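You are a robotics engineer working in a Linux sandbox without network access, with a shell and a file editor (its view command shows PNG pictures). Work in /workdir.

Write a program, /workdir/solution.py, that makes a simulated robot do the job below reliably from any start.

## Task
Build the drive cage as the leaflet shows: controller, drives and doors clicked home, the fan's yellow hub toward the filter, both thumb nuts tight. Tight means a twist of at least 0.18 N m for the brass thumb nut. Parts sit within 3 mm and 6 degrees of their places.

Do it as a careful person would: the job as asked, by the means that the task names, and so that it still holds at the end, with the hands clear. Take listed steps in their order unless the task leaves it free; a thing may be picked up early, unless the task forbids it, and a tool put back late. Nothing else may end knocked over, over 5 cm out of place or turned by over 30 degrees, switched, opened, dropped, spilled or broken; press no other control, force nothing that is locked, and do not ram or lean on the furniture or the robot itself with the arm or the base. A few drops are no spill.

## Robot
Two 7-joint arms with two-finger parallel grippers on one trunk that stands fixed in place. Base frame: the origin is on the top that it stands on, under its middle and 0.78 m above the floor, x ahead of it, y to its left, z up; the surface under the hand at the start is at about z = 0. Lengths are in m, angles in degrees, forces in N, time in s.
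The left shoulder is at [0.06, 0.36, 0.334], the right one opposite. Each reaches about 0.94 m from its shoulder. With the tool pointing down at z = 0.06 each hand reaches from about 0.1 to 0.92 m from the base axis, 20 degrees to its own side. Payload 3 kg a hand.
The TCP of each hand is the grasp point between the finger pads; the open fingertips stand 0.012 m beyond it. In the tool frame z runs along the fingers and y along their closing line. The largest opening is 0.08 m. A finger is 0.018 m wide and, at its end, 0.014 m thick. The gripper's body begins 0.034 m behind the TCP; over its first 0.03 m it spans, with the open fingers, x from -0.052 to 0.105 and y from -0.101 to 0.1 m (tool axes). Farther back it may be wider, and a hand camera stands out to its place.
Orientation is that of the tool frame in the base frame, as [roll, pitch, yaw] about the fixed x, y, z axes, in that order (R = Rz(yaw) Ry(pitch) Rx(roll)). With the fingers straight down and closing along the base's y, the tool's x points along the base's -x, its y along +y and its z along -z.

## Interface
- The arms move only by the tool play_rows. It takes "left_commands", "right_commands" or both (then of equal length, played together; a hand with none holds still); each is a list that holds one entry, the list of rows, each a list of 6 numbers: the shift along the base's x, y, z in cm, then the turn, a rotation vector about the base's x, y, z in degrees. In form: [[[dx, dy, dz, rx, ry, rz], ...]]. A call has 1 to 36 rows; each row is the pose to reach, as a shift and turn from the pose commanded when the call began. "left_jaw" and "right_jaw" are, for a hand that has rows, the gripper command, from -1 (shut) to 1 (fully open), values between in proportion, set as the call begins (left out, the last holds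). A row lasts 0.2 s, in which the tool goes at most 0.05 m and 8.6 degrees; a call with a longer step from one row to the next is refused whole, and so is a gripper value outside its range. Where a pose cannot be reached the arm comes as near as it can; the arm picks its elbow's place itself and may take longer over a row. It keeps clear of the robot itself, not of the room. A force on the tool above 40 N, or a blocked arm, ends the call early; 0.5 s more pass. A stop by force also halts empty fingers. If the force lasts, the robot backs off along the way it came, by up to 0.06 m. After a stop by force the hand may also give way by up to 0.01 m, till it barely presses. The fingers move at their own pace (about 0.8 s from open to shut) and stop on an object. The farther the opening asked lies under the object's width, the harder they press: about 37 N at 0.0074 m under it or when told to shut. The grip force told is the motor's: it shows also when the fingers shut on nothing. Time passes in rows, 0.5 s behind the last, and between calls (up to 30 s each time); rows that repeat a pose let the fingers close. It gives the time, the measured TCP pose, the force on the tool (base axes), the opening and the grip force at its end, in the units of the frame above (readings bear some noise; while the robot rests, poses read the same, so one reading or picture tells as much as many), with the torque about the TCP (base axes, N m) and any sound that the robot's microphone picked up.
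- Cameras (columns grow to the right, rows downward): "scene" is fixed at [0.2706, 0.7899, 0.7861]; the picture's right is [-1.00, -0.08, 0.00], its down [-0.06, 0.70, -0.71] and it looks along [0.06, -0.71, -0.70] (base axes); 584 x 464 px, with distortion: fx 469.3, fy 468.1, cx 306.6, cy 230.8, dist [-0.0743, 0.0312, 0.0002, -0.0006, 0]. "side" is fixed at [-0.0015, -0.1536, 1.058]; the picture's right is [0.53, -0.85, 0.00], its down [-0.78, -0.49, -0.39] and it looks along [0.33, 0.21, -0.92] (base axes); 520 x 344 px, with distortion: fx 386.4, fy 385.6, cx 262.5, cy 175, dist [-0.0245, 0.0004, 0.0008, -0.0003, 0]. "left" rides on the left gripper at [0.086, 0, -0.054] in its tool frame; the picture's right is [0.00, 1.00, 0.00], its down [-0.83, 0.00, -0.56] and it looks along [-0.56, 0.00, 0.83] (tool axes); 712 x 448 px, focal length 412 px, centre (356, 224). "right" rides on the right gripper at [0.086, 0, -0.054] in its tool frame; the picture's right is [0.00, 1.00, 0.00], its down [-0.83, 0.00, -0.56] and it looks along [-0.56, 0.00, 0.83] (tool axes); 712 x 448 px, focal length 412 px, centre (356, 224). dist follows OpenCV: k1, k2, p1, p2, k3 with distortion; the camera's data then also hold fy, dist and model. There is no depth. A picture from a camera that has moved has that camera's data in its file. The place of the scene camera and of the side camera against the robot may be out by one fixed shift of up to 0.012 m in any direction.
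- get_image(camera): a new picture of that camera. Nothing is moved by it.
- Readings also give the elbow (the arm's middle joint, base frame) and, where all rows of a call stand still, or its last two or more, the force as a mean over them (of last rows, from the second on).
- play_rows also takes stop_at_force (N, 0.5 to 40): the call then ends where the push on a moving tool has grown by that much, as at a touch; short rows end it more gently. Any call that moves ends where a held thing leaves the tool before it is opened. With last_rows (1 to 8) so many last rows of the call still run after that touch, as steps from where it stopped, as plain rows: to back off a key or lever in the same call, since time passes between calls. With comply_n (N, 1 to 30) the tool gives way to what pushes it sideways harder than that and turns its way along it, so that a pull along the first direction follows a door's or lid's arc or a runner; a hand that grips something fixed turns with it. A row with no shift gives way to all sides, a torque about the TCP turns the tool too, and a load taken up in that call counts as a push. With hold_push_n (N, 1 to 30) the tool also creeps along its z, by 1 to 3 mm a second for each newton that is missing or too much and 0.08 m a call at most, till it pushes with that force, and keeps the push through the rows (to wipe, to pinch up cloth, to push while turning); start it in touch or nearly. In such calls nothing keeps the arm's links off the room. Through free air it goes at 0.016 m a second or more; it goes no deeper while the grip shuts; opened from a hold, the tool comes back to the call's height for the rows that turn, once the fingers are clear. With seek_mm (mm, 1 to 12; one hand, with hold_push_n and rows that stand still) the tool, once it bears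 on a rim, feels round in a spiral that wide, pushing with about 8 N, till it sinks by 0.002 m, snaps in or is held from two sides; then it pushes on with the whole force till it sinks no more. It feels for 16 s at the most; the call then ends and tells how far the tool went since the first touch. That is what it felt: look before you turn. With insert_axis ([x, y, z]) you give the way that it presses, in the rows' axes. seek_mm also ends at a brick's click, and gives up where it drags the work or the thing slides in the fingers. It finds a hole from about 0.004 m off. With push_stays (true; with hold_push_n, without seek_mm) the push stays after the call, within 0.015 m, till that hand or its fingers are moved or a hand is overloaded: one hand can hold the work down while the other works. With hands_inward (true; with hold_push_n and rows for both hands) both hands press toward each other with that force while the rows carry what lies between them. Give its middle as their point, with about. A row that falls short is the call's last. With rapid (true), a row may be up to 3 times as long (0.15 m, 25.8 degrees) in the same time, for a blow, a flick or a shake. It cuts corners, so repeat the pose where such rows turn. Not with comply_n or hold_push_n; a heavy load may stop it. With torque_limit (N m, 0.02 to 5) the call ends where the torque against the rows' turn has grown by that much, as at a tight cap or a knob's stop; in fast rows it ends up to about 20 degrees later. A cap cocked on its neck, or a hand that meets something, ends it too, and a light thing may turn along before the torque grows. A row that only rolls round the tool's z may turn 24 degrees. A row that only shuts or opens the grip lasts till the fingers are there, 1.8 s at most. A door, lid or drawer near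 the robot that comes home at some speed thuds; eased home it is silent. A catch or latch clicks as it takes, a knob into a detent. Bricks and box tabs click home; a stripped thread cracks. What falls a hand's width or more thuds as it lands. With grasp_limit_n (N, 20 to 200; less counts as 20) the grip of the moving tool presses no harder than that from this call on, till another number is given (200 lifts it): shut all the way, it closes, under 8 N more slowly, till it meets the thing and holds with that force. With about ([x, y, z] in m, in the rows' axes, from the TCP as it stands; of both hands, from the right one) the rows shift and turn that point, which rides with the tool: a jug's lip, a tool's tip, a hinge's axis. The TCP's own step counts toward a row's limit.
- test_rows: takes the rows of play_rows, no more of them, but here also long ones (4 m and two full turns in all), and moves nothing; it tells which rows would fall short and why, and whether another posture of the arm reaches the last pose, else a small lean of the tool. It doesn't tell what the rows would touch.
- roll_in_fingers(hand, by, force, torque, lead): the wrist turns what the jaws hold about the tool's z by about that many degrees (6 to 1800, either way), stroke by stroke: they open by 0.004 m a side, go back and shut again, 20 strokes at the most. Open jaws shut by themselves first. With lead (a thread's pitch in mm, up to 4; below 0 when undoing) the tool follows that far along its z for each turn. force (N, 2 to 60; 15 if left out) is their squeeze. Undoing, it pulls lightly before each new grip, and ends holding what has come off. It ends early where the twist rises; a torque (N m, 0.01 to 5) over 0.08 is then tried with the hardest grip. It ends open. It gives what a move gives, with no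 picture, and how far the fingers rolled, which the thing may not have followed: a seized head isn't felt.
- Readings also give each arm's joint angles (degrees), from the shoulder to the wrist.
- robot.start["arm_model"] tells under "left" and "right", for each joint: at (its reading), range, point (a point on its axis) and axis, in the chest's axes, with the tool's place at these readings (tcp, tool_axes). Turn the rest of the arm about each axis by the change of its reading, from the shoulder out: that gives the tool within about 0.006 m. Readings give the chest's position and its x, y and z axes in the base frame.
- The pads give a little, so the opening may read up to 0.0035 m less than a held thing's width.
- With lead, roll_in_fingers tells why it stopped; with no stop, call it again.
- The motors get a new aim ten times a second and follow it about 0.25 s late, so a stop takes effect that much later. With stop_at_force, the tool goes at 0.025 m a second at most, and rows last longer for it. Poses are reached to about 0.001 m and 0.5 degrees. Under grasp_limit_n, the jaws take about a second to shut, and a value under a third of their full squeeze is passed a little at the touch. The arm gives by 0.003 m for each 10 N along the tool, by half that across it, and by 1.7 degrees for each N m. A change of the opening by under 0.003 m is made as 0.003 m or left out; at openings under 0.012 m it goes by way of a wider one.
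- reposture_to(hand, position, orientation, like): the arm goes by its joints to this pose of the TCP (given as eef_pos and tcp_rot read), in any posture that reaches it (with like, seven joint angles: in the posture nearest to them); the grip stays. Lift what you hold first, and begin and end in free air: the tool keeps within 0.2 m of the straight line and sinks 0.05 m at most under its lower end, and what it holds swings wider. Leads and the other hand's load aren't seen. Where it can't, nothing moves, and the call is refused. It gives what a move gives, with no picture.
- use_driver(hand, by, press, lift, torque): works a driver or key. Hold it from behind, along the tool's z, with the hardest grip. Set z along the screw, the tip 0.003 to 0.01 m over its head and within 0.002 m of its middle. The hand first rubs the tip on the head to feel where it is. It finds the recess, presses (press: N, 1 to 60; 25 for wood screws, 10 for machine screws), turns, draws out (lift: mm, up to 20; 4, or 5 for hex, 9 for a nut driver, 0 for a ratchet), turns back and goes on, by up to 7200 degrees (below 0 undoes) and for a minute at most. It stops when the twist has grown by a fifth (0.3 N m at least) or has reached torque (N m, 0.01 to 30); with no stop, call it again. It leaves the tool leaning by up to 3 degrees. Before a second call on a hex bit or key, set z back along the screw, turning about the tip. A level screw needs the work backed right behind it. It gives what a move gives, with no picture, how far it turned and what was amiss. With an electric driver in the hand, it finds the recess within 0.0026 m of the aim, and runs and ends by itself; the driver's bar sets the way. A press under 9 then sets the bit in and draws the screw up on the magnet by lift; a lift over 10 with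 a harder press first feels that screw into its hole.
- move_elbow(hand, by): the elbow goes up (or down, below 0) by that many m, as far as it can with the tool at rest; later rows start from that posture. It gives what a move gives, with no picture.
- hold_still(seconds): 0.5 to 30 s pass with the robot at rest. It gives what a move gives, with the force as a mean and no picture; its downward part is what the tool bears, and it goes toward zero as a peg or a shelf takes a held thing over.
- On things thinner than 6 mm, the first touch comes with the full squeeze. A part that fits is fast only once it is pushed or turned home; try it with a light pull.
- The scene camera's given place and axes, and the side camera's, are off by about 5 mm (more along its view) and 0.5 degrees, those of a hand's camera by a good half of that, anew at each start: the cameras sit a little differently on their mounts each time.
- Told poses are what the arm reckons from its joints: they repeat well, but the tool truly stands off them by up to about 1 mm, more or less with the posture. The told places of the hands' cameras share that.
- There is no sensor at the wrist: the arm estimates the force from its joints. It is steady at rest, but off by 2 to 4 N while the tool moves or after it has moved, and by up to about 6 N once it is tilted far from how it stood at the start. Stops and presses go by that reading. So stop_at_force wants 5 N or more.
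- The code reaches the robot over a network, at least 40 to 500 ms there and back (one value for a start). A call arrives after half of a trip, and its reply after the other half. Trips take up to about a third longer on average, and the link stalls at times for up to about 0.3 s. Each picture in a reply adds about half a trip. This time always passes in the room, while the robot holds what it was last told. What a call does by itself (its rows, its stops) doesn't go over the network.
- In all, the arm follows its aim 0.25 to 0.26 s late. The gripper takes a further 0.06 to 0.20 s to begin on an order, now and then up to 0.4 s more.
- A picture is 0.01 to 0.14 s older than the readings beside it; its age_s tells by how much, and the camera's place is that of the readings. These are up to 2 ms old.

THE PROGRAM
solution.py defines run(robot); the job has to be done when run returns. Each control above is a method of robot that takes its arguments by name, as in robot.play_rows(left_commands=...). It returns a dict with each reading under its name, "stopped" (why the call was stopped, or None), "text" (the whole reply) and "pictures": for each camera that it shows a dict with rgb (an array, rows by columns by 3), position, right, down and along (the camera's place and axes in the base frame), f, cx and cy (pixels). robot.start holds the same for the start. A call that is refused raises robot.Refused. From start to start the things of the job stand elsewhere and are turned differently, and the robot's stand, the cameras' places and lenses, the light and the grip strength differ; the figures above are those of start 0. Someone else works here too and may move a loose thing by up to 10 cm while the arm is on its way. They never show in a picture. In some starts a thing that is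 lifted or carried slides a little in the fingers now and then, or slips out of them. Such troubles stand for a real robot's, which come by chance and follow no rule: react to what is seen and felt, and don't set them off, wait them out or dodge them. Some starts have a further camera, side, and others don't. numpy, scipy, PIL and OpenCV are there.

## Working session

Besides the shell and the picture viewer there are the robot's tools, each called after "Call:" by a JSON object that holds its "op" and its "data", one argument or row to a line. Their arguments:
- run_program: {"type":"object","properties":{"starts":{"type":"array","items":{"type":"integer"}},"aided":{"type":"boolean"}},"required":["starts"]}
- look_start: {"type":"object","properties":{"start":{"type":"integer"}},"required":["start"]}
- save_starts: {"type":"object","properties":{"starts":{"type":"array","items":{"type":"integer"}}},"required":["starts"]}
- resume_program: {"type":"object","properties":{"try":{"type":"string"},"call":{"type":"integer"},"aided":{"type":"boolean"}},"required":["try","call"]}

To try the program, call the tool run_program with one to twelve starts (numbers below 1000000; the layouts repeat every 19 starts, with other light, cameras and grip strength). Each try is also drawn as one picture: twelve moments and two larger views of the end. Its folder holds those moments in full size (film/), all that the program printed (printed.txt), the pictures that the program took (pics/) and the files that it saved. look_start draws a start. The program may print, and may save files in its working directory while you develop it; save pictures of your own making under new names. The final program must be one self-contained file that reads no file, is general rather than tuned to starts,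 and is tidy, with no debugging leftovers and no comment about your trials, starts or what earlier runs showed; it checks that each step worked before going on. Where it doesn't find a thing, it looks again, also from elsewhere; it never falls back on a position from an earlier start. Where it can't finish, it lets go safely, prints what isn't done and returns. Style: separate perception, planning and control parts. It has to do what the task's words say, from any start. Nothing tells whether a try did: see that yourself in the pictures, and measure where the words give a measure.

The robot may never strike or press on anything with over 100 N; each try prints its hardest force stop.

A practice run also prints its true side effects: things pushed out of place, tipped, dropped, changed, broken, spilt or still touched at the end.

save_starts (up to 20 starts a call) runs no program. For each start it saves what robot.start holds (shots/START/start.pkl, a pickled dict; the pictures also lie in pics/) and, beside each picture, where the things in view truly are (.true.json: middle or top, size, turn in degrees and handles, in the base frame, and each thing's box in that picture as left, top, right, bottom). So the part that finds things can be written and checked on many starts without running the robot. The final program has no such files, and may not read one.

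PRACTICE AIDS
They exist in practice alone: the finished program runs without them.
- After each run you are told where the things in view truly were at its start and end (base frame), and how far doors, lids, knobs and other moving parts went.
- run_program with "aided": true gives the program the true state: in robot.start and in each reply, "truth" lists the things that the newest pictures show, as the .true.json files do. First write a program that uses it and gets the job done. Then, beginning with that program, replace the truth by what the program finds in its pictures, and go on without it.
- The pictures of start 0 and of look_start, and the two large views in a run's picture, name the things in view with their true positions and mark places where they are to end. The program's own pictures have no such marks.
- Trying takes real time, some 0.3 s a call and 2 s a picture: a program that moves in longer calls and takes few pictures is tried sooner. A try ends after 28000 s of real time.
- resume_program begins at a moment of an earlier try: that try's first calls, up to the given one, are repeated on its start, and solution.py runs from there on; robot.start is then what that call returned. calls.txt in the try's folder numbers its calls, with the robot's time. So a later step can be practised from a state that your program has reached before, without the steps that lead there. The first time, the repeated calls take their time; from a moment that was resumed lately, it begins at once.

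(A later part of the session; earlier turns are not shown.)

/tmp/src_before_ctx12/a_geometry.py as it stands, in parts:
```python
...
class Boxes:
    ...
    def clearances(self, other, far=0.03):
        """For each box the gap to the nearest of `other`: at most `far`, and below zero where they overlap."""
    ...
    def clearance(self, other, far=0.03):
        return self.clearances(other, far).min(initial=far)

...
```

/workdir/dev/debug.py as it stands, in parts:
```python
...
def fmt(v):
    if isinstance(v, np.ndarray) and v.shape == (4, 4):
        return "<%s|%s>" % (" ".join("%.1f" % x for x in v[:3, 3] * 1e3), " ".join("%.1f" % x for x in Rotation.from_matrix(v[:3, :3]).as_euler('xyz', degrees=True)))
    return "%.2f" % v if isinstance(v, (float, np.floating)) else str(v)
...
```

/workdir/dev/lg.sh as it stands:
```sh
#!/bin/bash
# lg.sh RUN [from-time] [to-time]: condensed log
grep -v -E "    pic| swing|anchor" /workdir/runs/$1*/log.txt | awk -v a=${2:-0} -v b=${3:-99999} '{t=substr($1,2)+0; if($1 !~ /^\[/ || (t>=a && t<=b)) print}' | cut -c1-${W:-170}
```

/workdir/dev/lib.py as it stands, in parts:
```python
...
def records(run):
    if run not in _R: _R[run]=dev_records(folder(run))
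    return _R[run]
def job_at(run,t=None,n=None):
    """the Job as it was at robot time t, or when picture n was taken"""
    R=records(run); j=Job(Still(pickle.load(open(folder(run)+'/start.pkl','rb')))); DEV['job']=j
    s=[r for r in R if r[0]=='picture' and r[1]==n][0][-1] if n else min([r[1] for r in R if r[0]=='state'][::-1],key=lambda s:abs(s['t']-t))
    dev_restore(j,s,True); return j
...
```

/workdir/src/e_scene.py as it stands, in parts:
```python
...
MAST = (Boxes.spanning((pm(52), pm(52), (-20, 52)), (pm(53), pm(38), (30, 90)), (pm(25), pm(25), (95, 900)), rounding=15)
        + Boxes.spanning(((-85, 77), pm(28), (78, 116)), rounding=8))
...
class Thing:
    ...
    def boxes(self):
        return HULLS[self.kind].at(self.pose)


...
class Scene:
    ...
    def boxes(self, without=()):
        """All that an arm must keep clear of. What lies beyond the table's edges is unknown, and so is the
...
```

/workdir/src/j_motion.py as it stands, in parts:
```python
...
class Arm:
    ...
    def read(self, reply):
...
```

Call:
{"op": "run_program", "data": {
  "starts": [20,21,23,24,25,26,27],
  "aided": true
}}

```text
start 20: the program ran to its end; ended at 1422 s after 641 calls; force stops 0; side effects: none; picture: runs/043_start20/film.png
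truly, at the start (base frame, m): cage fan middle [0.277, -0.179, 0.043], turned -92.0 degrees; dust filter middle [0.337, 0.574, 0.072], turned -106.0 degrees; lock bar middle [0.41, -0.105, 0.019], turned -90.0 degrees; slim drive middle [0.293, 0.424, 0.058], turned -106.0 degrees; slim drive middle [0.302, 0.453, 0.058], turned -106.0 degrees; slim drive middle [0.31, 0.482, 0.058], turned -106.0 degrees; slim drive middle [0.318, 0.511, 0.058], turned -106.0 degrees; bay door middle [0.565, -0.01, 0.011], turned -155.0 degrees; bay door middle [0.417, 0.232, 0.011], turned -55.0 degrees; bay door middle [0.188, -0.089, 0.011], turned 173.0 degrees; bay door middle [0.188, 0.066, 0.011], turned -179.0 degrees; brass thumb nut middle [0.468, 0.127, 0.007], turned 16.0 degrees; brass thumb nut middle [0.135, -0.235, 0.007], turned 66.0 degrees; controller board middle [0.326, 0.539, 0.063], turned -106.0 degrees; lock bar rest middle [0.39, -0.105, 0.008], turned -90.0 degrees; drive rest middle [0.315, 0.499, 0.014], turned -106.0 degrees
truly, at the end (base frame, m): cage fan middle [0.29, 0.128, 0.097], turned -90.0 degrees; dust filter middle [0.29, 0.1, 0.084], turned -90.0 degrees; lock bar middle [0.312, 0.18, 0.139], turned -90.0 degrees; slim drive middle [0.29, 0.158, 0.07], turned -90.0 degrees; slim drive middle [0.29, 0.182, 0.07], turned -90.0 degrees; slim drive middle [0.29, 0.23, 0.07], turned -90.0 degrees; slim drive middle [0.29, 0.206, 0.07], turned -90.0 degrees; bay door middle [0.29, 0.23, 0.136], turned -90.0 degrees; bay door middle [0.29, 0.206, 0.136], turned -90.0 degrees; bay door middle [0.29, 0.182, 0.136], turned -91.0 degrees; bay door middle [0.29, 0.158, 0.136], turned -91.0 degrees; brass thumb nut middle [0.312, 0.28, 0.15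], turned -20.0 degrees; brass thumb nut middle [0.312, 0.08, 0.15], turned 157.0 degrees; controller board middle [0.29, 0.253, 0.075], turned -90.0 degrees; drive rest middle [0.315, 0.499, 0.014], turned -106.0 degrees; drive cage leaflet middle [0.651, 0.276, 0.133], turned -91.0 degrees
The drive cage is built.
real time 1010 s, robot 1422 s, 172 pictures

start 21: the program ran to its end; ended at 1741 s after 680 calls; force stops 0; side effects: none; picture: runs/043_start21/film.png
truly, at the start (base frame, m): cage fan middle [0.315, -0.328, 0.043], turned -90.0 degrees; dust filter middle [0.257, 0.396, 0.072], turned -96.0 degrees; lock bar middle [0.458, -0.297, 0.019], turned -88.0 degrees; slim drive middle [0.241, 0.241, 0.058], turned -96.0 degrees; slim drive middle [0.244, 0.271, 0.058], turned -96.0 degrees; slim drive middle [0.247, 0.3, 0.058], turned -96.0 degrees; slim drive middle [0.25, 0.33, 0.058], turned -96.0 degrees; bay door middle [0.233, -0.01, 0.011], turned -96.0 degrees; bay door middle [0.5, -0.073, 0.011], turned 108.0 degrees; bay door middle [0.355, -0.42, 0.011], turned 168.0 degrees; bay door middle [0.193, -0.245, 0.011], turned -90.0 degrees; brass thumb nut middle [0.528, -0.255, 0.007], turned -36.0 degrees; brass thumb nut middle [0.331, -0.113, 0.007], turned 52.0 degrees; controller board middle [0.253, 0.359, 0.063], turned -96.0 degrees; drive cage leaflet middle [0.709, -0.053, 0.133], turned -96.0 degrees; lock bar rest middle [0.438, -0.298, 0.008], turned -88.0 degrees
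truly, at the end (base frame, m): cage fan middle [0.34, -0.022, 0.097], turned -90.0 degrees; dust filter middle [0.339, -0.05, 0.084], turned -90.0 degrees; lock bar middle [0.362, 0.03, 0.139], turned -90.0 degrees; slim drive middle [0.34, 0.032, 0.07], turned -90.0 degrees; slim drive middle [0.34, 0.056, 0.07], turned -90.0 degrees; slim drive middle [0.34, 0.008, 0.07], turned -90.0 degrees; slim drive middle [0.34, 0.08, 0.07], turned -90.0 degrees; bay door middle [0.34, 0.08, 0.136], turned -90.0 degrees; bay door middle [0.34, 0.056, 0.136], turned -90.0 degrees; bay door middle [0.34, 0.032, 0.136], turned -90.0 degrees; bay door middle [0.34, 0.008, 0.136], turned -90.0 degrees; brass thumb nut middle [0.362, 0.13, 0.15], turned -121.0 degrees; brass thumb nut middle [0.362, -0.07, 0.15], turned 56.0 degrees; controller board middle [0.34, 0.103, 0.075], turned -90.0 degrees; lock bar rest middle [0.438, -0.298, 0.008], turned -88.0 degrees
filter: it isn't where it was
door: the left arm fell short
The drive cage is built.
real time 1148 s, robot 1741 s, 181 pictures

start 23: the program ran to its end; ended at 1581 s after 732 calls; force stops 0; side effects: none; picture: runs/043_start23/film.png
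truly, at the start (base frame, m): cage fan middle [0.28, -0.354, 0.043], turned -89.0 degrees; dust filter middle [0.337, 0.36, 0.072], turned -54.0 degrees; lock bar middle [0.432, -0.286, 0.019], turned -102.0 degrees; slim drive middle [0.429, 0.234, 0.058], turned -54.0 degrees; slim drive middle [0.412, 0.259, 0.058], turned -54.0 degrees; slim drive middle [0.394, 0.283, 0.058], turned -54.0 degrees; slim drive middle [0.376, 0.307, 0.058], turned -54.0 degrees; bay door middle [0.157, -0.14, 0.011], turned -51.0 degrees; bay door middle [0.163, 0.016, 0.011], turned 57.0 degrees; bay door middle [0.428, -0.037, 0.011], turned 109.0 degrees; bay door middle [0.408, -0.11, 0.011], turned -75.0 degrees; brass thumb nut middle [0.369, -0.32, 0.015], turned -160.0 degrees; brass thumb nut middle [0.198, -0.067, 0.007], turned 72.0 degrees; controller board middle [0.359, 0.331, 0.063], turned -54.0 degrees; drive cage leaflet middle [0.604, -0.077, 0.133], turned -93.0 degrees; lock bar rest middle [0.413, -0.282, 0.008], turned -102.0 degrees
truly, at the end (base frame, m): cage fan middle [0.289, -0.022, 0.097], turned -90.0 degrees; dust filter middle [0.29, -0.05, 0.084], turned -90.0 degrees; lock bar middle [0.312, 0.03, 0.139], turned -90.0 degrees; slim drive middle [0.29, 0.056, 0.07], turned -90.0 degrees; slim drive middle [0.29, 0.08, 0.07], turned -90.0 degrees; slim drive middle [0.29, 0.032, 0.07], turned -90.0 degrees; slim drive middle [0.29, 0.008, 0.07], turned -90.0 degrees; bay door middle [0.29, 0.008, 0.136], turned -90.0 degrees; bay door middle [0.29, 0.056, 0.136], turned -90.0 degrees; bay door middle [0.29, 0.032, 0.136], turned -90.0 degrees; bay door middle [0.29, 0.08, 0.136], turned -90.0 degrees; brass thumb nut middle [0.312, 0.13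, 0.15], turned -137.0 degrees; brass thumb nut middle [0.312, -0.07, 0.15], turned -40.0 degrees; controller board middle [0.29, 0.103, 0.075], turned -90.0 degrees; drive rest middle [0.383, 0.297, 0.014], turned -54.0 degrees; lock bar rest middle [0.413, -0.282, 0.008], turned -102.0 degrees
drive: the left arm was stopped: stopped in row 9 (left hand): the held thing left the tool; the commanded pose is now the measured one
door: the left arm didn't get there: stopped (left hand): the held thing left the tool; the commanded pose is now the measured one
The drive cage is built.
real time 1098 s, robot 1581 s, 187 pictures

start 24: the program ran to its end; ended at 1585 s after 644 calls; force stops 1, the hardest at 40 N; side effects: none; picture: runs/043_start24/film.png
truly, at the start (base frame, m): cage fan middle [0.192, -0.186, 0.043], turned -112.0 degrees; dust filter middle [0.332, 0.502, 0.072], turned -85.0 degrees; lock bar middle [0.447, -0.191, 0.019], turned -104.0 degrees; slim drive middle [0.347, 0.347, 0.058], turned -85.0 degrees; slim drive middle [0.344, 0.377, 0.058], turned -85.0 degrees; slim drive middle [0.341, 0.407, 0.058], turned -85.0 degrees; slim drive middle [0.338, 0.436, 0.058], turned -85.0 degrees; bay door middle [0.568, -0.016, 0.011], turned -52.0 degrees; bay door middle [0.187, -0.101, 0.018], turned 70.0 degrees; bay door middle [0.55, -0.175, 0.011], turned -1.0 degrees; bay door middle [0.185, -0.236, 0.011], turned 61.0 degrees; brass thumb nut middle [0.511, 0.173, 0.007], turned 54.0 degrees; brass thumb nut middle [0.461, 0.122, 0.007], turned 125.0 degrees; controller board middle [0.336, 0.466, 0.063], turned -85.0 degrees; drive rest middle [0.339, 0.424, 0.014], turned -85.0 degrees; lock bar rest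 middle [0.427, -0.186, 0.008], turned -104.0 degrees
truly, at the end (base frame, m): cage fan middle [0.34, 0.078, 0.097], turned -90.0 degrees; dust filter middle [0.34, 0.05, 0.084], turned -90.0 degrees; lock bar middle [0.361, 0.13, 0.139], turned -90.0 degrees; slim drive middle [0.34, 0.18, 0.07], turned -90.0 degrees; slim drive middle [0.34, 0.132, 0.07], turned -90.0 degrees; slim drive middle [0.34, 0.108, 0.07], turned -90.0 degrees; slim drive middle [0.34, 0.156, 0.07], turned -90.0 degrees; bay door middle [0.34, 0.132, 0.136], turned -90.0 degrees; bay door middle [0.34, 0.108, 0.136], turned -90.0 degrees; bay door middle [0.34, 0.18, 0.136], turned -90.0 degrees; bay door middle [0.34, 0.156, 0.136], turned -90.0 degrees; brass thumb nut middle [0.362, 0.03, 0.15], turned -33.0 degrees; brass thumb nut middle [0.362, 0.23, 0.15], turned 135.0 degrees; controller board middle [0.34, 0.203, 0.075], turned -90.0 degrees; drive rest middle [0.339, 0.424, 0.014], turned -85.0 degrees
filter: it isn't where it was
door: the left arm was stopped: stopped in row 5 (left hand): the arm was blocked (forearm on something outside); the commanded pose is now the measured one
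The drive cage is built.
real time 1092 s, robot 1585 s, 180 pictures

start 25: the program ran to its end; ended at 1410 s after 596 calls; force stops 0; side effects: none; picture: runs/043_start25/film.png
truly, at the start (base frame, m): cage fan middle [0.315, -0.428, 0.043], turned -90.0 degrees; dust filter middle [0.252, 0.303, 0.072], turned -88.0 degrees; lock bar middle [0.484, -0.325, 0.019], turned -89.0 degrees; slim drive middle [0.259, 0.147, 0.058], turned -88.0 degrees; slim drive middle [0.258, 0.177, 0.058], turned -88.0 degrees; slim drive middle [0.256, 0.207, 0.058], turned -88.0 degrees; slim drive middle [0.255, 0.237, 0.058], turned -88.0 degrees; bay door middle [0.284, -0.522, 0.011], turned -126.0 degrees; bay door middle [0.342, -0.224, 0.013], turned -98.0 degrees; bay door middle [0.242, -0.201, 0.011], turned -88.0 degrees; bay door middle [0.203, -0.435, 0.011], turned -115.0 degrees; brass thumb nut middle [0.22, -0.082, 0.007], turned -43.0 degrees; brass thumb nut middle [0.593, -0.363, 0.007], turned 40.0 degrees; controller board middle [0.254, 0.266, 0.063], turned -88.0 degrees; drive cage leaflet middle [0.701, -0.092, 0.133], turned -98.0 degrees; lock bar rest middle [0.464, -0.326, 0.008], turned -89.0 degrees
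truly, at the end (base frame, m): cage fan middle [0.341, -0.123, 0.097], turned -90.0 degrees; dust filter middle [0.34, -0.15, 0.084], turned -90.0 degrees; lock bar middle [0.362, -0.07, 0.139], turned -90.0 degrees; slim drive middle [0.34, -0.02, 0.07], turned -90.0 degrees; slim drive middle [0.34, -0.044, 0.07], turned -90.0 degrees; slim drive middle [0.34, -0.068, 0.07], turned -90.0 degrees; slim drive middle [0.34, -0.092, 0.07], turned -90.0 degrees; bay door middle [0.34, -0.02, 0.136], turned -90.0 degrees; bay door middle [0.34, -0.068, 0.136], turned -90.0 degrees; bay door middle [0.34, -0.044, 0.136], turned -90.0 degrees; bay door middle [0.34, -0.092, 0.136], turned -91.0 degrees; brass thumb nut middle [0.362, -0.17, 0.15], turned -98.0 degrees; brass thumb nut middle [0.362, 0.03, 0.15], turned 68.0 degrees; controller board middle [0.34, 0.003, 0.075], turned -90.0 degrees; bay door rest middle [0.315, -0.35, 0.01], turned -90.0 degrees; lock bar rest middle [0.464, -0.326, 0.008], turned -89.0 degrees
The drive cage is built.
real time 999 s, robot 1410 s, 167 pictures

start 26: the program ran to its end; ended at 1886 s after 752 calls; force stops 0; side effects: none; picture: runs/043_start26/film.png
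truly, at the start (base frame, m): cage fan middle [0.325, -0.326, 0.043], turned -92.0 degrees; dust filter middle [0.214, 0.382, 0.072], turned -63.0 degrees; lock bar middle [0.455, -0.228, 0.019], turned -90.0 degrees; slim drive middle [0.285, 0.244, 0.058], turned -63.0 degrees; slim drive middle [0.272, 0.27, 0.058], turned -63.0 degrees; slim drive middle [0.258, 0.297, 0.058], turned -63.0 degrees; slim drive middle [0.244, 0.324, 0.058], turned -63.0 degrees; bay door middle [0.503, 0.038, 0.011], turned -157.0 degrees; bay door middle [0.201, -0.298, 0.011], turned 20.0 degrees; bay door middle [0.304, -0.395, 0.011], turned -110.0 degrees; bay door middle [0.22, 0.03, 0.011], turned -72.0 degrees; brass thumb nut middle [0.439, -0.069, 0.007], turned -95.0 degrees; brass thumb nut middle [0.515, -0.156, 0.007], turned 71.0 degrees; controller board middle [0.231, 0.35, 0.063], turned -63.0 degrees; drive cage leaflet middle [0.669, 0.11, 0.133], turned -89.0 degrees; lock bar rest middle [0.435, -0.228, 0.008], turned -90.0 degrees
truly, at the end (base frame, m): cage fan middle [0.34, -0.022, 0.097], turned -90.0 degrees; dust filter middle [0.34, -0.05, 0.084], turned -90.0 degrees; lock bar middle [0.362, 0.03, 0.139], turned -90.0 degrees; slim drive middle [0.34, 0.08, 0.07], turned -90.0 degrees; slim drive middle [0.34, 0.056, 0.07], turned -90.0 degrees; slim drive middle [0.34, 0.008, 0.07], turned -90.0 degrees; slim drive middle [0.34, 0.032, 0.07], turned -90.0 degrees; bay door middle [0.34, 0.032, 0.136], turned -90.0 degrees; bay door middle [0.34, 0.08, 0.136], turned -90.0 degrees; bay door middle [0.34, 0.008, 0.136], turned -90.0 degrees; bay door middle [0.34, 0.056, 0.136], turned -90.0 degrees; brass thumb nut middle [0.362, -0.07,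 0.15], turned -143.0 degrees; brass thumb nut middle [0.362, 0.13, 0.15], turned 68.0 degrees; controller board middle [0.34, 0.103, 0.075], turned -90.0 degrees
drive: the left arm was stopped: stopped in row 13 (left hand): the held thing left the tool; the commanded pose is now the measured one
filter: it isn't where it was
The drive cage is built.
real time 1223 s, robot 1886 s, 210 pictures

start 27: the program ran to its end; ended at 1564 s after 659 calls; force stops 0; side effects: none; picture: runs/043_start27/film.png
truly, at the start (base frame, m): cage fan middle [0.381, -0.322, 0.043], turned -85.0 degrees; dust filter middle [0.453, 0.406, 0.072], turned -109.0 degrees; lock bar middle [0.532, -0.25, 0.019], turned -88.0 degrees; slim drive middle [0.402, 0.259, 0.058], turned -109.0 degrees; slim drive middle [0.412, 0.287, 0.058], turned -109.0 degrees; slim drive middle [0.421, 0.315, 0.058], turned -109.0 degrees; slim drive middle [0.431, 0.344, 0.058], turned -109.0 degrees; bay door middle [0.194, -0.066, 0.011], turned -165.0 degrees; bay door middle [0.476, -0.339, 0.019], turned -171.0 degrees; bay door middle [0.506, -0.084, 0.011], turned 107.0 degrees; bay door middle [0.392, -0.43, 0.011], turned -137.0 degrees; brass thumb nut middle [0.437, 0.02, 0.007], turned -26.0 degrees; brass thumb nut middle [0.465, -0.255, 0.01], turned -121.0 degrees; controller board middle [0.441, 0.372, 0.063], turned -109.0 degrees; lock bar rest middle [0.512, -0.251, 0.008], turned -88.0 degrees; drive cage leaflet middle [0.69, 0.091, 0.133], turned -85.0 degrees
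truly, at the end (base frame, m): cage fan middle [0.34, -0.022, 0.097], turned -90.0 degrees; dust filter middle [0.34, -0.05, 0.084], turned -90.0 degrees; lock bar middle [0.362, 0.03, 0.139], turned -90.0 degrees; slim drive middle [0.34, 0.056, 0.07], turned -90.0 degrees; slim drive middle [0.34, 0.08, 0.07], turned -90.0 degrees; slim drive middle [0.34, 0.032, 0.07], turned -90.0 degrees; slim drive middle [0.34, 0.008, 0.07], turned -90.0 degrees; bay door middle [0.34, 0.032, 0.136], turned -90.0 degrees; bay door middle [0.34, 0.08, 0.136], turned -90.0 degrees; bay door middle [0.34, 0.008, 0.136], turned -91.0 degrees; bay door middle [0.34, 0.056, 0.136], turned -91.0 degrees; brass thumb nut middle [0.362, 0.13, 0.15], turned -78.0 degrees; brass thumb nut middle [0.362, -0.07, 0.15], turned 149.0 degrees; controller board middle [0.34, 0.103, 0.075], turned -90.0 degrees; drive rest middle [0.427, 0.332, 0.014], turned -109.0 degrees
nut: it isn't where it was
The drive cage is built.
real time 1040 s, robot 1563 s, 186 pictures
```

```bash
cd /workdir && grep -n "blocked" runs/043_start24/log.txt | cut -c1-200; T=$(grep "blocked" runs/043_start24/log.txt | head -1 | sed 's/\[\([0-9]*\).*/\1/'); W=220 dev/lg.sh 043_start24 $((T-70)) $((T+60)); echo; grep -n "fell short" runs/043_start21/log.txt | cut -c1-200;  T=$(grep "fell short" runs/043_start21/log.txt | head -1 | sed 's/\[\([0-9]*\).*/\1/'); W=220 dev/lg.sh 043_start21 $((T-50)) $((T+30)); cat dev/debug.py
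```

```text
595:[947 745]    ! play_rows stopped in row 5 (left hand): the arm was blocked (forearm on something outside); the commanded pose is now the measured one {'the left forearm leant on something, up to 5
596:[947 745] TROUBLE the left arm was stopped: stopped in row 5 (left hand): the arm was blocked (forearm on something outside); the commanded pose is now the measured one
[879 709]    ! play_rows stopped in row 17 (right hand): FORCE (line) {'heard': 'snap'} [ 0.7  1.1 -1.8] [-0.4  0.3  1.4]
[879 709]  pressed 20.00 -0.24 [-0.4  0.3  1.4] 1
[883 712]  check (0.9552981263115666, 185) <-0.2 0.1 -0.3|-0.6 1.0 0.5>
[883 712]       truth door err [-0.3 -0.   0.2] yaw -90.0 tilt 0
[883 712] === fill door 22.00
[883 721] pick door left <187.1 -101.0 17.8|180.0 -65.0 70.0> hold <16.1 0.0 -12.0|-65.4 4.2 80.9> 0.03
[898 726] track door 0.89 141 <-0.3 -0.9 -0.3|0.3 -0.1 -0.2>
[898 726]       truth door err [-0.9 -0.1 -0.3] yaw 70.0 tilt 115
[904 728] track door 0.86 268 <0.0 0.3 0.1|0.0 -0.1 -0.1>
[904 728]       truth door err [-0.6 -0.1 -0.3] yaw 70.0 tilt 115
[911 730]  grip 6.90 15.89 [-1.1 -1.9  3.9]
[915 732] set down <510.0 310.0 11.0|0.0 -90.0 0.0>
[930 739] pick door left <510.0 310.0 11.0|0.0 -90.0 0.0> hold <4.0 -18.0 12.0|180.0 -80.0 180.0> 0.04
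[935 741] track door 0.97 173 <-0.0 0.5 5.2|-0.9 -0.0 0.1>
[935 741]       truth door err [-1.2 -0.5 -0. ] yaw -179.0 tilt 90
[942 743] track door 0.80 291 <0.1 -0.1 -0.5|-0.2 0.1 0.2>
[942 743]       truth door err [-0.7 -0.6  0. ] yaw -179.0 tilt 90
[947 745]    ! play_rows stopped in row 5 (left hand): the arm was blocked (forearm on something outside); the commanded pose is now the measured one {'the left forearm leant on something, up to 56 N': '', 'hardest press
[947 745] TROUBLE the left arm was stopped: stopped in row 5 (left hand): the arm was blocked (forearm on something outside); the commanded pose is now the measured one
[947 745] === fill door 22.00
[950 746]    ! play_rows  {'the left forearm leant on something, up to 6 N': '', 'hardest press of base, trunk or arm so far': '53 N'} [-0.3  0.6  0.3] [ 0.3  0.  -0.3]
[951 746]    ! play_rows  {'hardest press of base, trunk or arm so far': '53 N'} [-0.3  0.7  0.3] [ 0.2  0.1 -0.3]
[951 747] pick door left <505.3 310.4 11.0|-82.6 -89.8 81.5> hold <11.0 -18.0 12.0|180.0 -80.0 180.0> 0.04
[953 747]    ! play_rows  {'hardest press of base, trunk or arm so far': '53 N'} [0.2 1.3 0.4] [ 0.   0.1 -0.3]
[953 748] track door 0.86 157 <-0.1 0.3 -0.0|0.1 -0.0 -0.2>
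[953 748]       truth door err [-0.7 -0.3 -0. ] yaw -179.0 tilt 90
[959 749]    ! play_rows  {'hardest press of base, trunk or arm so far': '53 N'} [0.9 0.5 0.5] [ 0.1  0.1 -0.3]
[959 750] track door 0.85 308 <0.0 -0.3 -0.1|-0.3 -0.0 0.2>
[959 750]       truth door err [-0.6 -0.5 -0. ] yaw -179.0 tilt 90
[962 751]    ! play_rows  {'hardest press of base, trunk or arm so far': '53 N'} [-0.3 -0.6  0.1] [ 0.1  0.1 -0.3]
[964 751]    ! play_rows  {'hardest press of base, trunk or arm so far': '53 N'} [0.3 0.9 1.2] [ 0.   0.1 -0.3]
[965 752]    ! play_rows  {'hardest press of base, trunk or arm so far': '53 N'} [0.3 0.9 1.2] [ 0.   0.1 -0.2]
[965 752]  grip 30.90 32.00 [0.3 0.9 1.2]
[967 753]    ! play_rows  {'hardest press of base, trunk or arm so far': '53 N'} [0.3 1.3 1.3] [ 0.   0.1 -0.2]
[970 754]    ! play_rows  {'hardest press of base, trunk or arm so far': '53 N'} [0.1 1.3 0.7] [ 0.1  0.1 -0.2]
[970 754]  held 0.94 94 <0.2 0.6 -1.3|0.0 -0.0 -0.0>
[970 754]       truth door err [-0.2 -0.1 -0.3] yaw -178.0 tilt 91
[970 754] set down <510.0 310.0 13.9|0.0 -35.0 -60.0>
[972 755]    ! reposture_to  {'hardest press of base, trunk or arm so far': '53 N'} [-1.   2.5  1.2] [ 0.2 -0.3  0. ]
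[977 757]    ! play_rows  {'hardest press of base, trunk or arm so far': '53 N'} [-2.6  2.4  1.9] [ 0.3 -0.3  0.1]
[978 758]    ! play_rows  {'hardest press of base, trunk or arm so far': '53 N'} [-0.8  2.9 -0.9] [ 0.2 -0.3  0. ]
[980 758]    ! play_rows  {'hardest press of base, trunk or arm so far': '53 N'} [-0.8  2.9 -0.7] [ 0.4 -0.4  0.1]
[982 759]    ! play_rows  {'hardest press of base, trunk or arm so far': '53 N'} [-1.8  2.5  0.9] [ 0.3 -0.3  0. ]
[982 759] pick door left <510.0 310.0 13.9|0.0 -35.0 -60.0> hold <0.0 -18.0 15.0|180.0 -15.0 180.0> 0.04
[983 759]    ! play_rows  {'hardest press of base, trunk or arm so far': '53 N'} [-1.7  2.4  0.9] [ 0.3 -0.3  0. ]
[986 760]    ! reposture_to  {'hardest press of base, trunk or arm so far': '53 N'} [1.  0.8 0.6] [ 0.4 -0.1  0.2]
[986 761] track door 0.99 175 <-1.7 -0.8 1.2|-0.2 -0.0 0.1>
[986 761]       truth door err [-1.7  0.4  0.9] yaw -60.0 tilt 35
[992 762]    ! play_rows  {'hardest press of base, trunk or arm so far': '53 N'} [0.5 0.5 0. ] [ 0.3 -0.1  0. ]
[992 763] track door 0.72 229 <1.3 0.4 -1.0|-0.4 -1.6 -0.1>
[992 763]       truth door err [-0.5 -0.9  0.8] yaw -60.0 tilt 35
[995 764]    ! play_rows  {'hardest press of base, trunk or arm so far': '53 N'} [ 0.6 -1.  -0.3] [0.3 0.  0.1]
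[997 764]    ! play_rows  {'hardest press of base, trunk or arm so far': '53 N'} [-1.2  0.   0.2] [ 0.3 -0.1  0.1]
[998 764]    ! play_rows  {'hardest press of base, trunk or arm so far': '53 N'} [-1.1  0.2  0.4] [ 0.3 -0.1  0. ]
[998 764]  grip 31.40 32.00 [-1.1  0.2  0.4]
[1000 765]    ! play_rows  {'hardest press of base, trunk or arm so far': '53 N'} [-0.2  1.   0.2] [0.3 0.1 0.1]
[1003 766]    ! play_rows  {'hardest press of base, trunk or arm so far': '53 N'} [ 0.4  0.5 -1.1] [0.3 0.  0.2]
[1005 768]    ! reposture_to  {'hardest press of base, trunk or arm so far': '53 N'} [0.2 1.6 0.3] [ 0.3 -0.1  0.2]

591:[1053 806] TROUBLE the left arm fell short
[1005 783]  held 0.70 129 <0.1 0.1 -0.1|-0.2 -0.2 0.3>
[1005 783]       truth door err [-0.5 -0.6  0.1] yaw -90.0 tilt 0
[1005 783]  miss 0.65 <0.0 0.4 -0.1|-0.3 -0.4 0.5>
[1010 785]  lowered 1.22 0.00 -0.00 [1.5 0.2 1. ]
[1014 787]  check (0.9343040929186013, 163) <-0.0 -0.0 0.9|-0.5 0.1 0.4>
[1014 787]       truth door err [ 0.1 -0.6 -0.6] yaw -91.0 tilt 0
[1025 790]    ! play_rows stopped in row 15 (right hand): FORCE (line) {'heard': 'snap'} [-1.   0.1  1. ] [-0.4 -0.9  1.5]
[1025 790]  pressed 20.00 -0.47 [-0.4 -0.9  1.5] 1
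[1029 793]  check (0.9520245164676833, 196) <-0.1 0.1 -0.3|-0.5 0.8 0.3>
[1029 793]       truth door err [ 0.1 -0.6  0.4] yaw -90.0 tilt 0
[1029 793] === fill door 22.00
[1029 799] pick door left <192.7 -246.1 11.0|15.0 -89.9 73.4> hold <3.0 5.1 -0.0|90.1 -0.0 -90.0> 0.04
[1044 803] track door 0.72 113 <0.0 0.3 0.5|0.1 -0.1 -0.0>
[1044 803]       truth door err [-0.7 -1.6  0. ] yaw -90.0 tilt 90
[1051 806] track door 0.71 245 <0.1 0.3 -0.3|0.2 0.0 0.0>
[1051 806]       truth door err [-0.9 -1.3  0.1] yaw -90.0 tilt 90
[1053 806]    ! play_rows  {'left hand out of reach, approached as far as the arm can': "row 1 (row 1: the arm would meet the robot's body; short by 0.007 m and 0.0 degrees)"} [-0.7 -0.4  1.4] [-0.4 -1.1  1.7]
[1053 806] TROUBLE the left arm fell short
[1053 806] === fill door 22.00
[1058 814] pick door left <192.1 -246.3 11.1|77.4 -89.9 11.2> hold <3.0 5.1 -0.0|90.0 0.0 -99.9> 0.04
[1065 816] track door 0.77 144 <-0.1 -0.7 0.1|-0.1 -0.0 -0.0>
[1065 816]       truth door err [-0.3 -1.4  0. ] yaw -90.0 tilt 90
[1072 818] track door 0.76 279 <0.1 0.5 -0.1|0.1 -0.0 -0.0>
[1072 818]       truth door err [-0.8 -1.3  0.1] yaw -90.0 tilt 90
[1079 820]  grip 28.00 28.90 [-0.6  0.5  1.9]
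[1083 823] set down <480.0 235.0 11.0|90.0 -90.0 0.0>
import pickle, time, os, glob, traceback
import warnings; warnings.filterwarnings("ignore", message="Gimbal")
np.set_printoptions(precision=2, suppress=True, linewidth=170)
DEV = dict(t=0.0, truth=[], log=open('log.txt', 'w'), rec=open('record.pkl', 'wb'), n=0, t0=time.time())
TRUE_NAMES = {'controller': 'controller board', 'drive': 'slim drive', 'fan': 'cage fan', 'filter': 'dust filter', 'door': 'bay door', 'bar': 'lock bar', 'nut': 'brass thumb nut'}
def fmt(v):
    if isinstance(v, np.ndarray) and v.shape == (4, 4):
        return "<%s|%s>" % (" ".join("%.1f" % x for x in v[:3, 3] * 1e3), " ".join("%.1f" % x for x in Rotation.from_matrix(v[:3, :3]).as_euler('xyz', degrees=True)))
    return "%.2f" % v if isinstance(v, (float, np.floating)) else str(v)
def log(*a):
    print("[%.0f %.0f]" % (DEV['t'], time.time() - DEV['t0']), *map(fmt, a), file=DEV['log'], flush=True)
def dev_state():
    j = DEV['job']; th = j.scene.things
    def g(x): return None if x is None else dict(x.__dict__)
    return dict(t=DEV['t'], things=[(t.kind, t.pose, t.merit, None if t.place is None else j.places.index(t.place), {k: v for k, v in t.__dict__.items() if isinstance(v, (bool, int, float)) and k != 'merit'}) for t in th],
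                extent=j.scene.extent, clutter=j.scene.clutter, surveyed=j.scene.surveyed, mounts=j.vision.mounts, greys=j.vision.greys, done=j.done, clicks=j.motion.clicks,
                job={k: v for k, v in j.__dict__.items() if isinstance(v, (bool, int, float, dict)) }, lost=[(t.kind, t.pose) for t in j.scene.lost],
                arms=[dict(aim=a.aim, tool=a.tool, q=a.q, gap=a.gap, mount=a.mount, load=th.index(a.load) if a.load in th else None, grasp=g(a.grasp)) for a in j.arms])
def dev_restore(j, s, readings=False):
    j.scene.things = []
    for kind, pose, merit, place, more in s['things']:
        t = Thing(kind, pose, merit); t.place = None if place is None else j.places[place]; t.__dict__.update({k: v for k, v in more.items() if k != "set_down"}); j.scene.things.append(t)
    j.scene.extent, j.scene.surveyed, j.vision.mounts, j.vision.greys, j.done, j.motion.clicks = s['extent'], s['surveyed'], s['mounts'], s['greys'], s['done'], s['clicks']
    j.scene.clutter = s.get('clutter', np.zeros((0, 3))); j.__dict__.update(s['job']); j.scene.lost = [Thing(*t) for t in s.get('lost', [])]
    for a, d in zip(j.arms, s['arms']):
        a.aim, a.mount = d['aim'], d['mount']
        if readings: a.tool, a.q, a.gap = d['tool'], d['q'], d['gap']
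        if d['load'] is not None:
            a.load = j.scene.things[d['load']]; a.grasp = Grasp(None, 0, 0); a.grasp.__dict__.update(d['grasp'])
def dev_records(folder):
    out = []
    with open(folder + '/record.pkl', 'rb') as f:
        while True:
            try: out.append(pickle.load(f))
            except (EOFError, pickle.UnpicklingError): return out
def log_before():
    pickle.dump(('state', dev_state()), DEV['rec']); DEV['rec'].flush()
def log_reply(control, reply):
    DEV['t'] = reply['t']; DEV['reply'] = reply
    head = reply['text'][:reply['text'].index('t: ')].strip()
    extra = {k: v for k, v in reply.items() if k not in DEV['keys'] and k != 'truth' and 'joints allow' not in k and 'mean force' not in k and 'stopped in' not in k and 'stops so far' not in k and 'stopped (' not in k}
    if head or extra or reply['stopped']:
        log('   !', control, (head or reply['stopped'] or '').replace("; the commanded pose now lies on the row's line, as far along as the tool got", ' (line)').replace('the force on the tool changed by as much as was asked', 'FORCE'), extra or '', *[a.force for a in DEV['job'].arms])
def log_picture(reply, picture):
    data = reply['pictures'][picture.hand]; DEV['truth'] = reply.get('truth', []); DEV['n'] += 1
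    small = {k: v for k, v in data.items() if k != 'rgb'}; small['png'] = cv2.imencode('.png', np.asarray(data['rgb'], np.uint8))[1]
    picture.n = DEV['n']; log('    pic', DEV['n'], picture.hand)
    pickle.dump(('picture', DEV['n'], small, picture.hand, picture.tool, picture.gap, picture.robot, DEV['truth'], dev_state()), DEV['rec']); DEV['rec'].flush()
    DEV.setdefault('seen', []).append(DEV['truth'])
def nearest_truth(thing, truth):
    c = [t for t in truth if t['name'] == TRUE_NAMES.get(thing.kind)]
    if not c: return ''
    t = min(c, key=lambda t: np.linalg.norm(np.array(t['centre']) - thing.pose[:3, 3]))
    return "err %s yaw %s tilt %s" % (np.round((thing.pose[:3, 3] - t['centre']) * 1e3, 1), t['yaw'], t['tilt'])
def log_truth(thing):
    if DEV['truth']: log('      truth', thing.kind, nearest_truth(thing, DEV['truth']))

def log_scene(s):
    truth = [t for ts in DEV.get('seen', []) for t in ts]
    for t in s.scene.things: log('   ', t.kind, t.merit, t.pose, nearest_truth(t, truth))
def log_begin(job, robot):
    DEV['job'] = job; DEV['keys'] = set(robot.start) | {'arm_model'}; DEV['t'] = robot.start['t']
    if robot.start['t'] > 0.01:
        states = [r[1] for r in dev_records('/workdir/runs/' + open('/workdir/dev/resume.txt').read().strip()) if r[0] == 'state']
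        s = min(states, key=lambda s: abs(s['t'] - robot.start['t'])); log('resumed at', s['t'], robot.start['t'])
        dev_restore(job, s)
real_run = run
def run(robot):
    if robot.start['t'] > 0.01:
        first = pickle.load(open('/workdir/runs/' + open('/workdir/dev/resume.txt').read().strip() + '/start.pkl', 'rb'))
        robot.start['arm_model'] = first['arm_model']; robot.start['pictures'] = first['pictures']
    pickle.dump({k: v for k, v in robot.start.items()}, open('start.pkl', 'wb'))
    try: real_run(robot)
    except SystemExit: log_before()
    except Exception: log(traceback.format_exc()); print(traceback.format_exc()[-900:])
    print('real time %.0f s, robot %.0f s, %d pictures' % (time.time() - DEV['t0'], DEV['t'], DEV['n']))
```

```bash
cd /workdir && cat > /tmp/t5.py <<'E'
exec(open('/workdir/dev/lib.py').read())
run='043_start24'
for t in (930,935,938,942,944,947,950,959,962,965):
    j=job_at(run,t=t); a=j.arms[0]; print(t,np.round(a.q),fmt(a.tool))
    out=[]
    for th in j.scene.things:
        c=a.body.boxes(a.q).clearances(th.boxes(),far=.05)
        if c.min()<.05: out.append((th.kind,np.round(c*1e3).astype(int).tolist()))
    print('   ',out, 'other',round(a.body.boxes(a.q).clearance(j.arms[1].boxes(),far=.1)*1e3),'mast',round(a.body.boxes(a.q).clearance(MAST,far=.1)*1e3))
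for t in j.scene.things:
    if t.kind in('leaflet','cage') or 'rest' in t.kind: print(t.kind,t.merit,fmt(t.pose))
print(j.scene.extent)
for r in records(run):
    if r[0]=='picture':
        l=[t for t in r[7] if 'leaflet' in t['name']]
        if l: print(l[0]); break
E
OMP_NUM_THREADS=1 python3 /tmp/t5.py; ls runs/043_start24 runs/043_start24/film
```

```text
930 [  9.  25.   1. 113.  -7.  68. -79.] <568.6 291.3 127.1|-154.6 -9.0 85.6>
    [] other 100 mast 100
935 [ 11. -13.  -2. 159.  -5.  24.  14.] <466.0 292.3 197.4|-180.0 9.8 -179.9>
    [] other 100 mast 100
938 [ 11. -13.  -2. 159.  -5.  24.  14.] <466.0 292.3 197.4|-180.0 9.8 -179.9>
    [] other 100 mast 100
942 [ 12.  14.  -5. 156. -13.   1.  19.] <483.1 292.3 69.3|179.8 10.1 179.0>
    [] other 100 mast 100
944 [ 12.  23.  -5. 152. -13.  -5.  20.] <490.2 292.5 29.8|-179.7 10.2 179.1>
    [('cage', [50, 50, 50, 50, 50, 50, 39, 50])] other 100 mast 100
947 [ 12.  25.  -5. 151. -13.  -6.  20.] <493.4 293.1 20.4|-179.7 10.2 179.0>
    [('cage', [50, 50, 50, 50, 50, 50, 37, 50])] other 100 mast 100
950 [  4. -10.   5. 155.  -1.  25.   9.] <493.5 293.2 203.8|-179.7 10.4 179.1>
    [] other 100 mast 100
959 [  7.  13.  -1. 156. -16.   1.  21.] <483.7 293.5 76.3|-179.7 10.4 179.1>
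    [] other 100 mast 100
962 [ 11.  21.  -5. 152. -17.  -4.  22.] <490.5 292.6 37.2|-179.7 10.4 179.1>
    [('cage', [50, 50, 50, 50, 50, 50, 46, 50])] other 100 mast 100
965 [ 12.  25.  -6. 151. -16.  -6.  22.] <493.5 292.8 22.5|-179.7 10.4 179.1>
    [('cage', [50, 50, 50, 50, 50, 50, 40, 50])] other 100 mast 100
cage 0.3919742818853911 <339.6 130.0 -0.5|-0.0 -0.0 -90.0>
leaflet 0.6906072072639368 <728.6 114.6 0.1|-0.0 -0.1 -88.7>
drive rest 0.8732283712745136 <338.6 424.4 -0.3|-0.0 -0.0 -84.3>
fan rest 0.9002903487662149 <221.2 -113.2 -0.7|0.0 0.1 -112.3>
bar rest 0.9027106140440712 <426.6 -185.7 -0.9|-0.0 -0.0 -103.5>
[(np.float64(-0.025), np.float64(0.825)), (np.float64(-0.45999999999999974), np.float64(0.5900000000000013))]
{'name': 'drive cage leaflet', 'centre': [0.729, 0.116, 0.133], 'size': [0.42, 0.193, 0.265], 'yaw': -88.0, 'tilt': 0, 'foot_top_z': [0.0, 0.265]}
runs/043_start24:
calls.txt
film
film.png
log.txt
pics
printed.txt
record.pkl
solution.py
start.pkl

runs/043_start24/film:
00_0s.png
01_48s.png
02_123s.png
03_174s.png
04_246s.png
05_341s.png
06_472s.png
07_664s.png
08_911s.png
09_1064s.png
10_1312s.png
11_1585s.png
```

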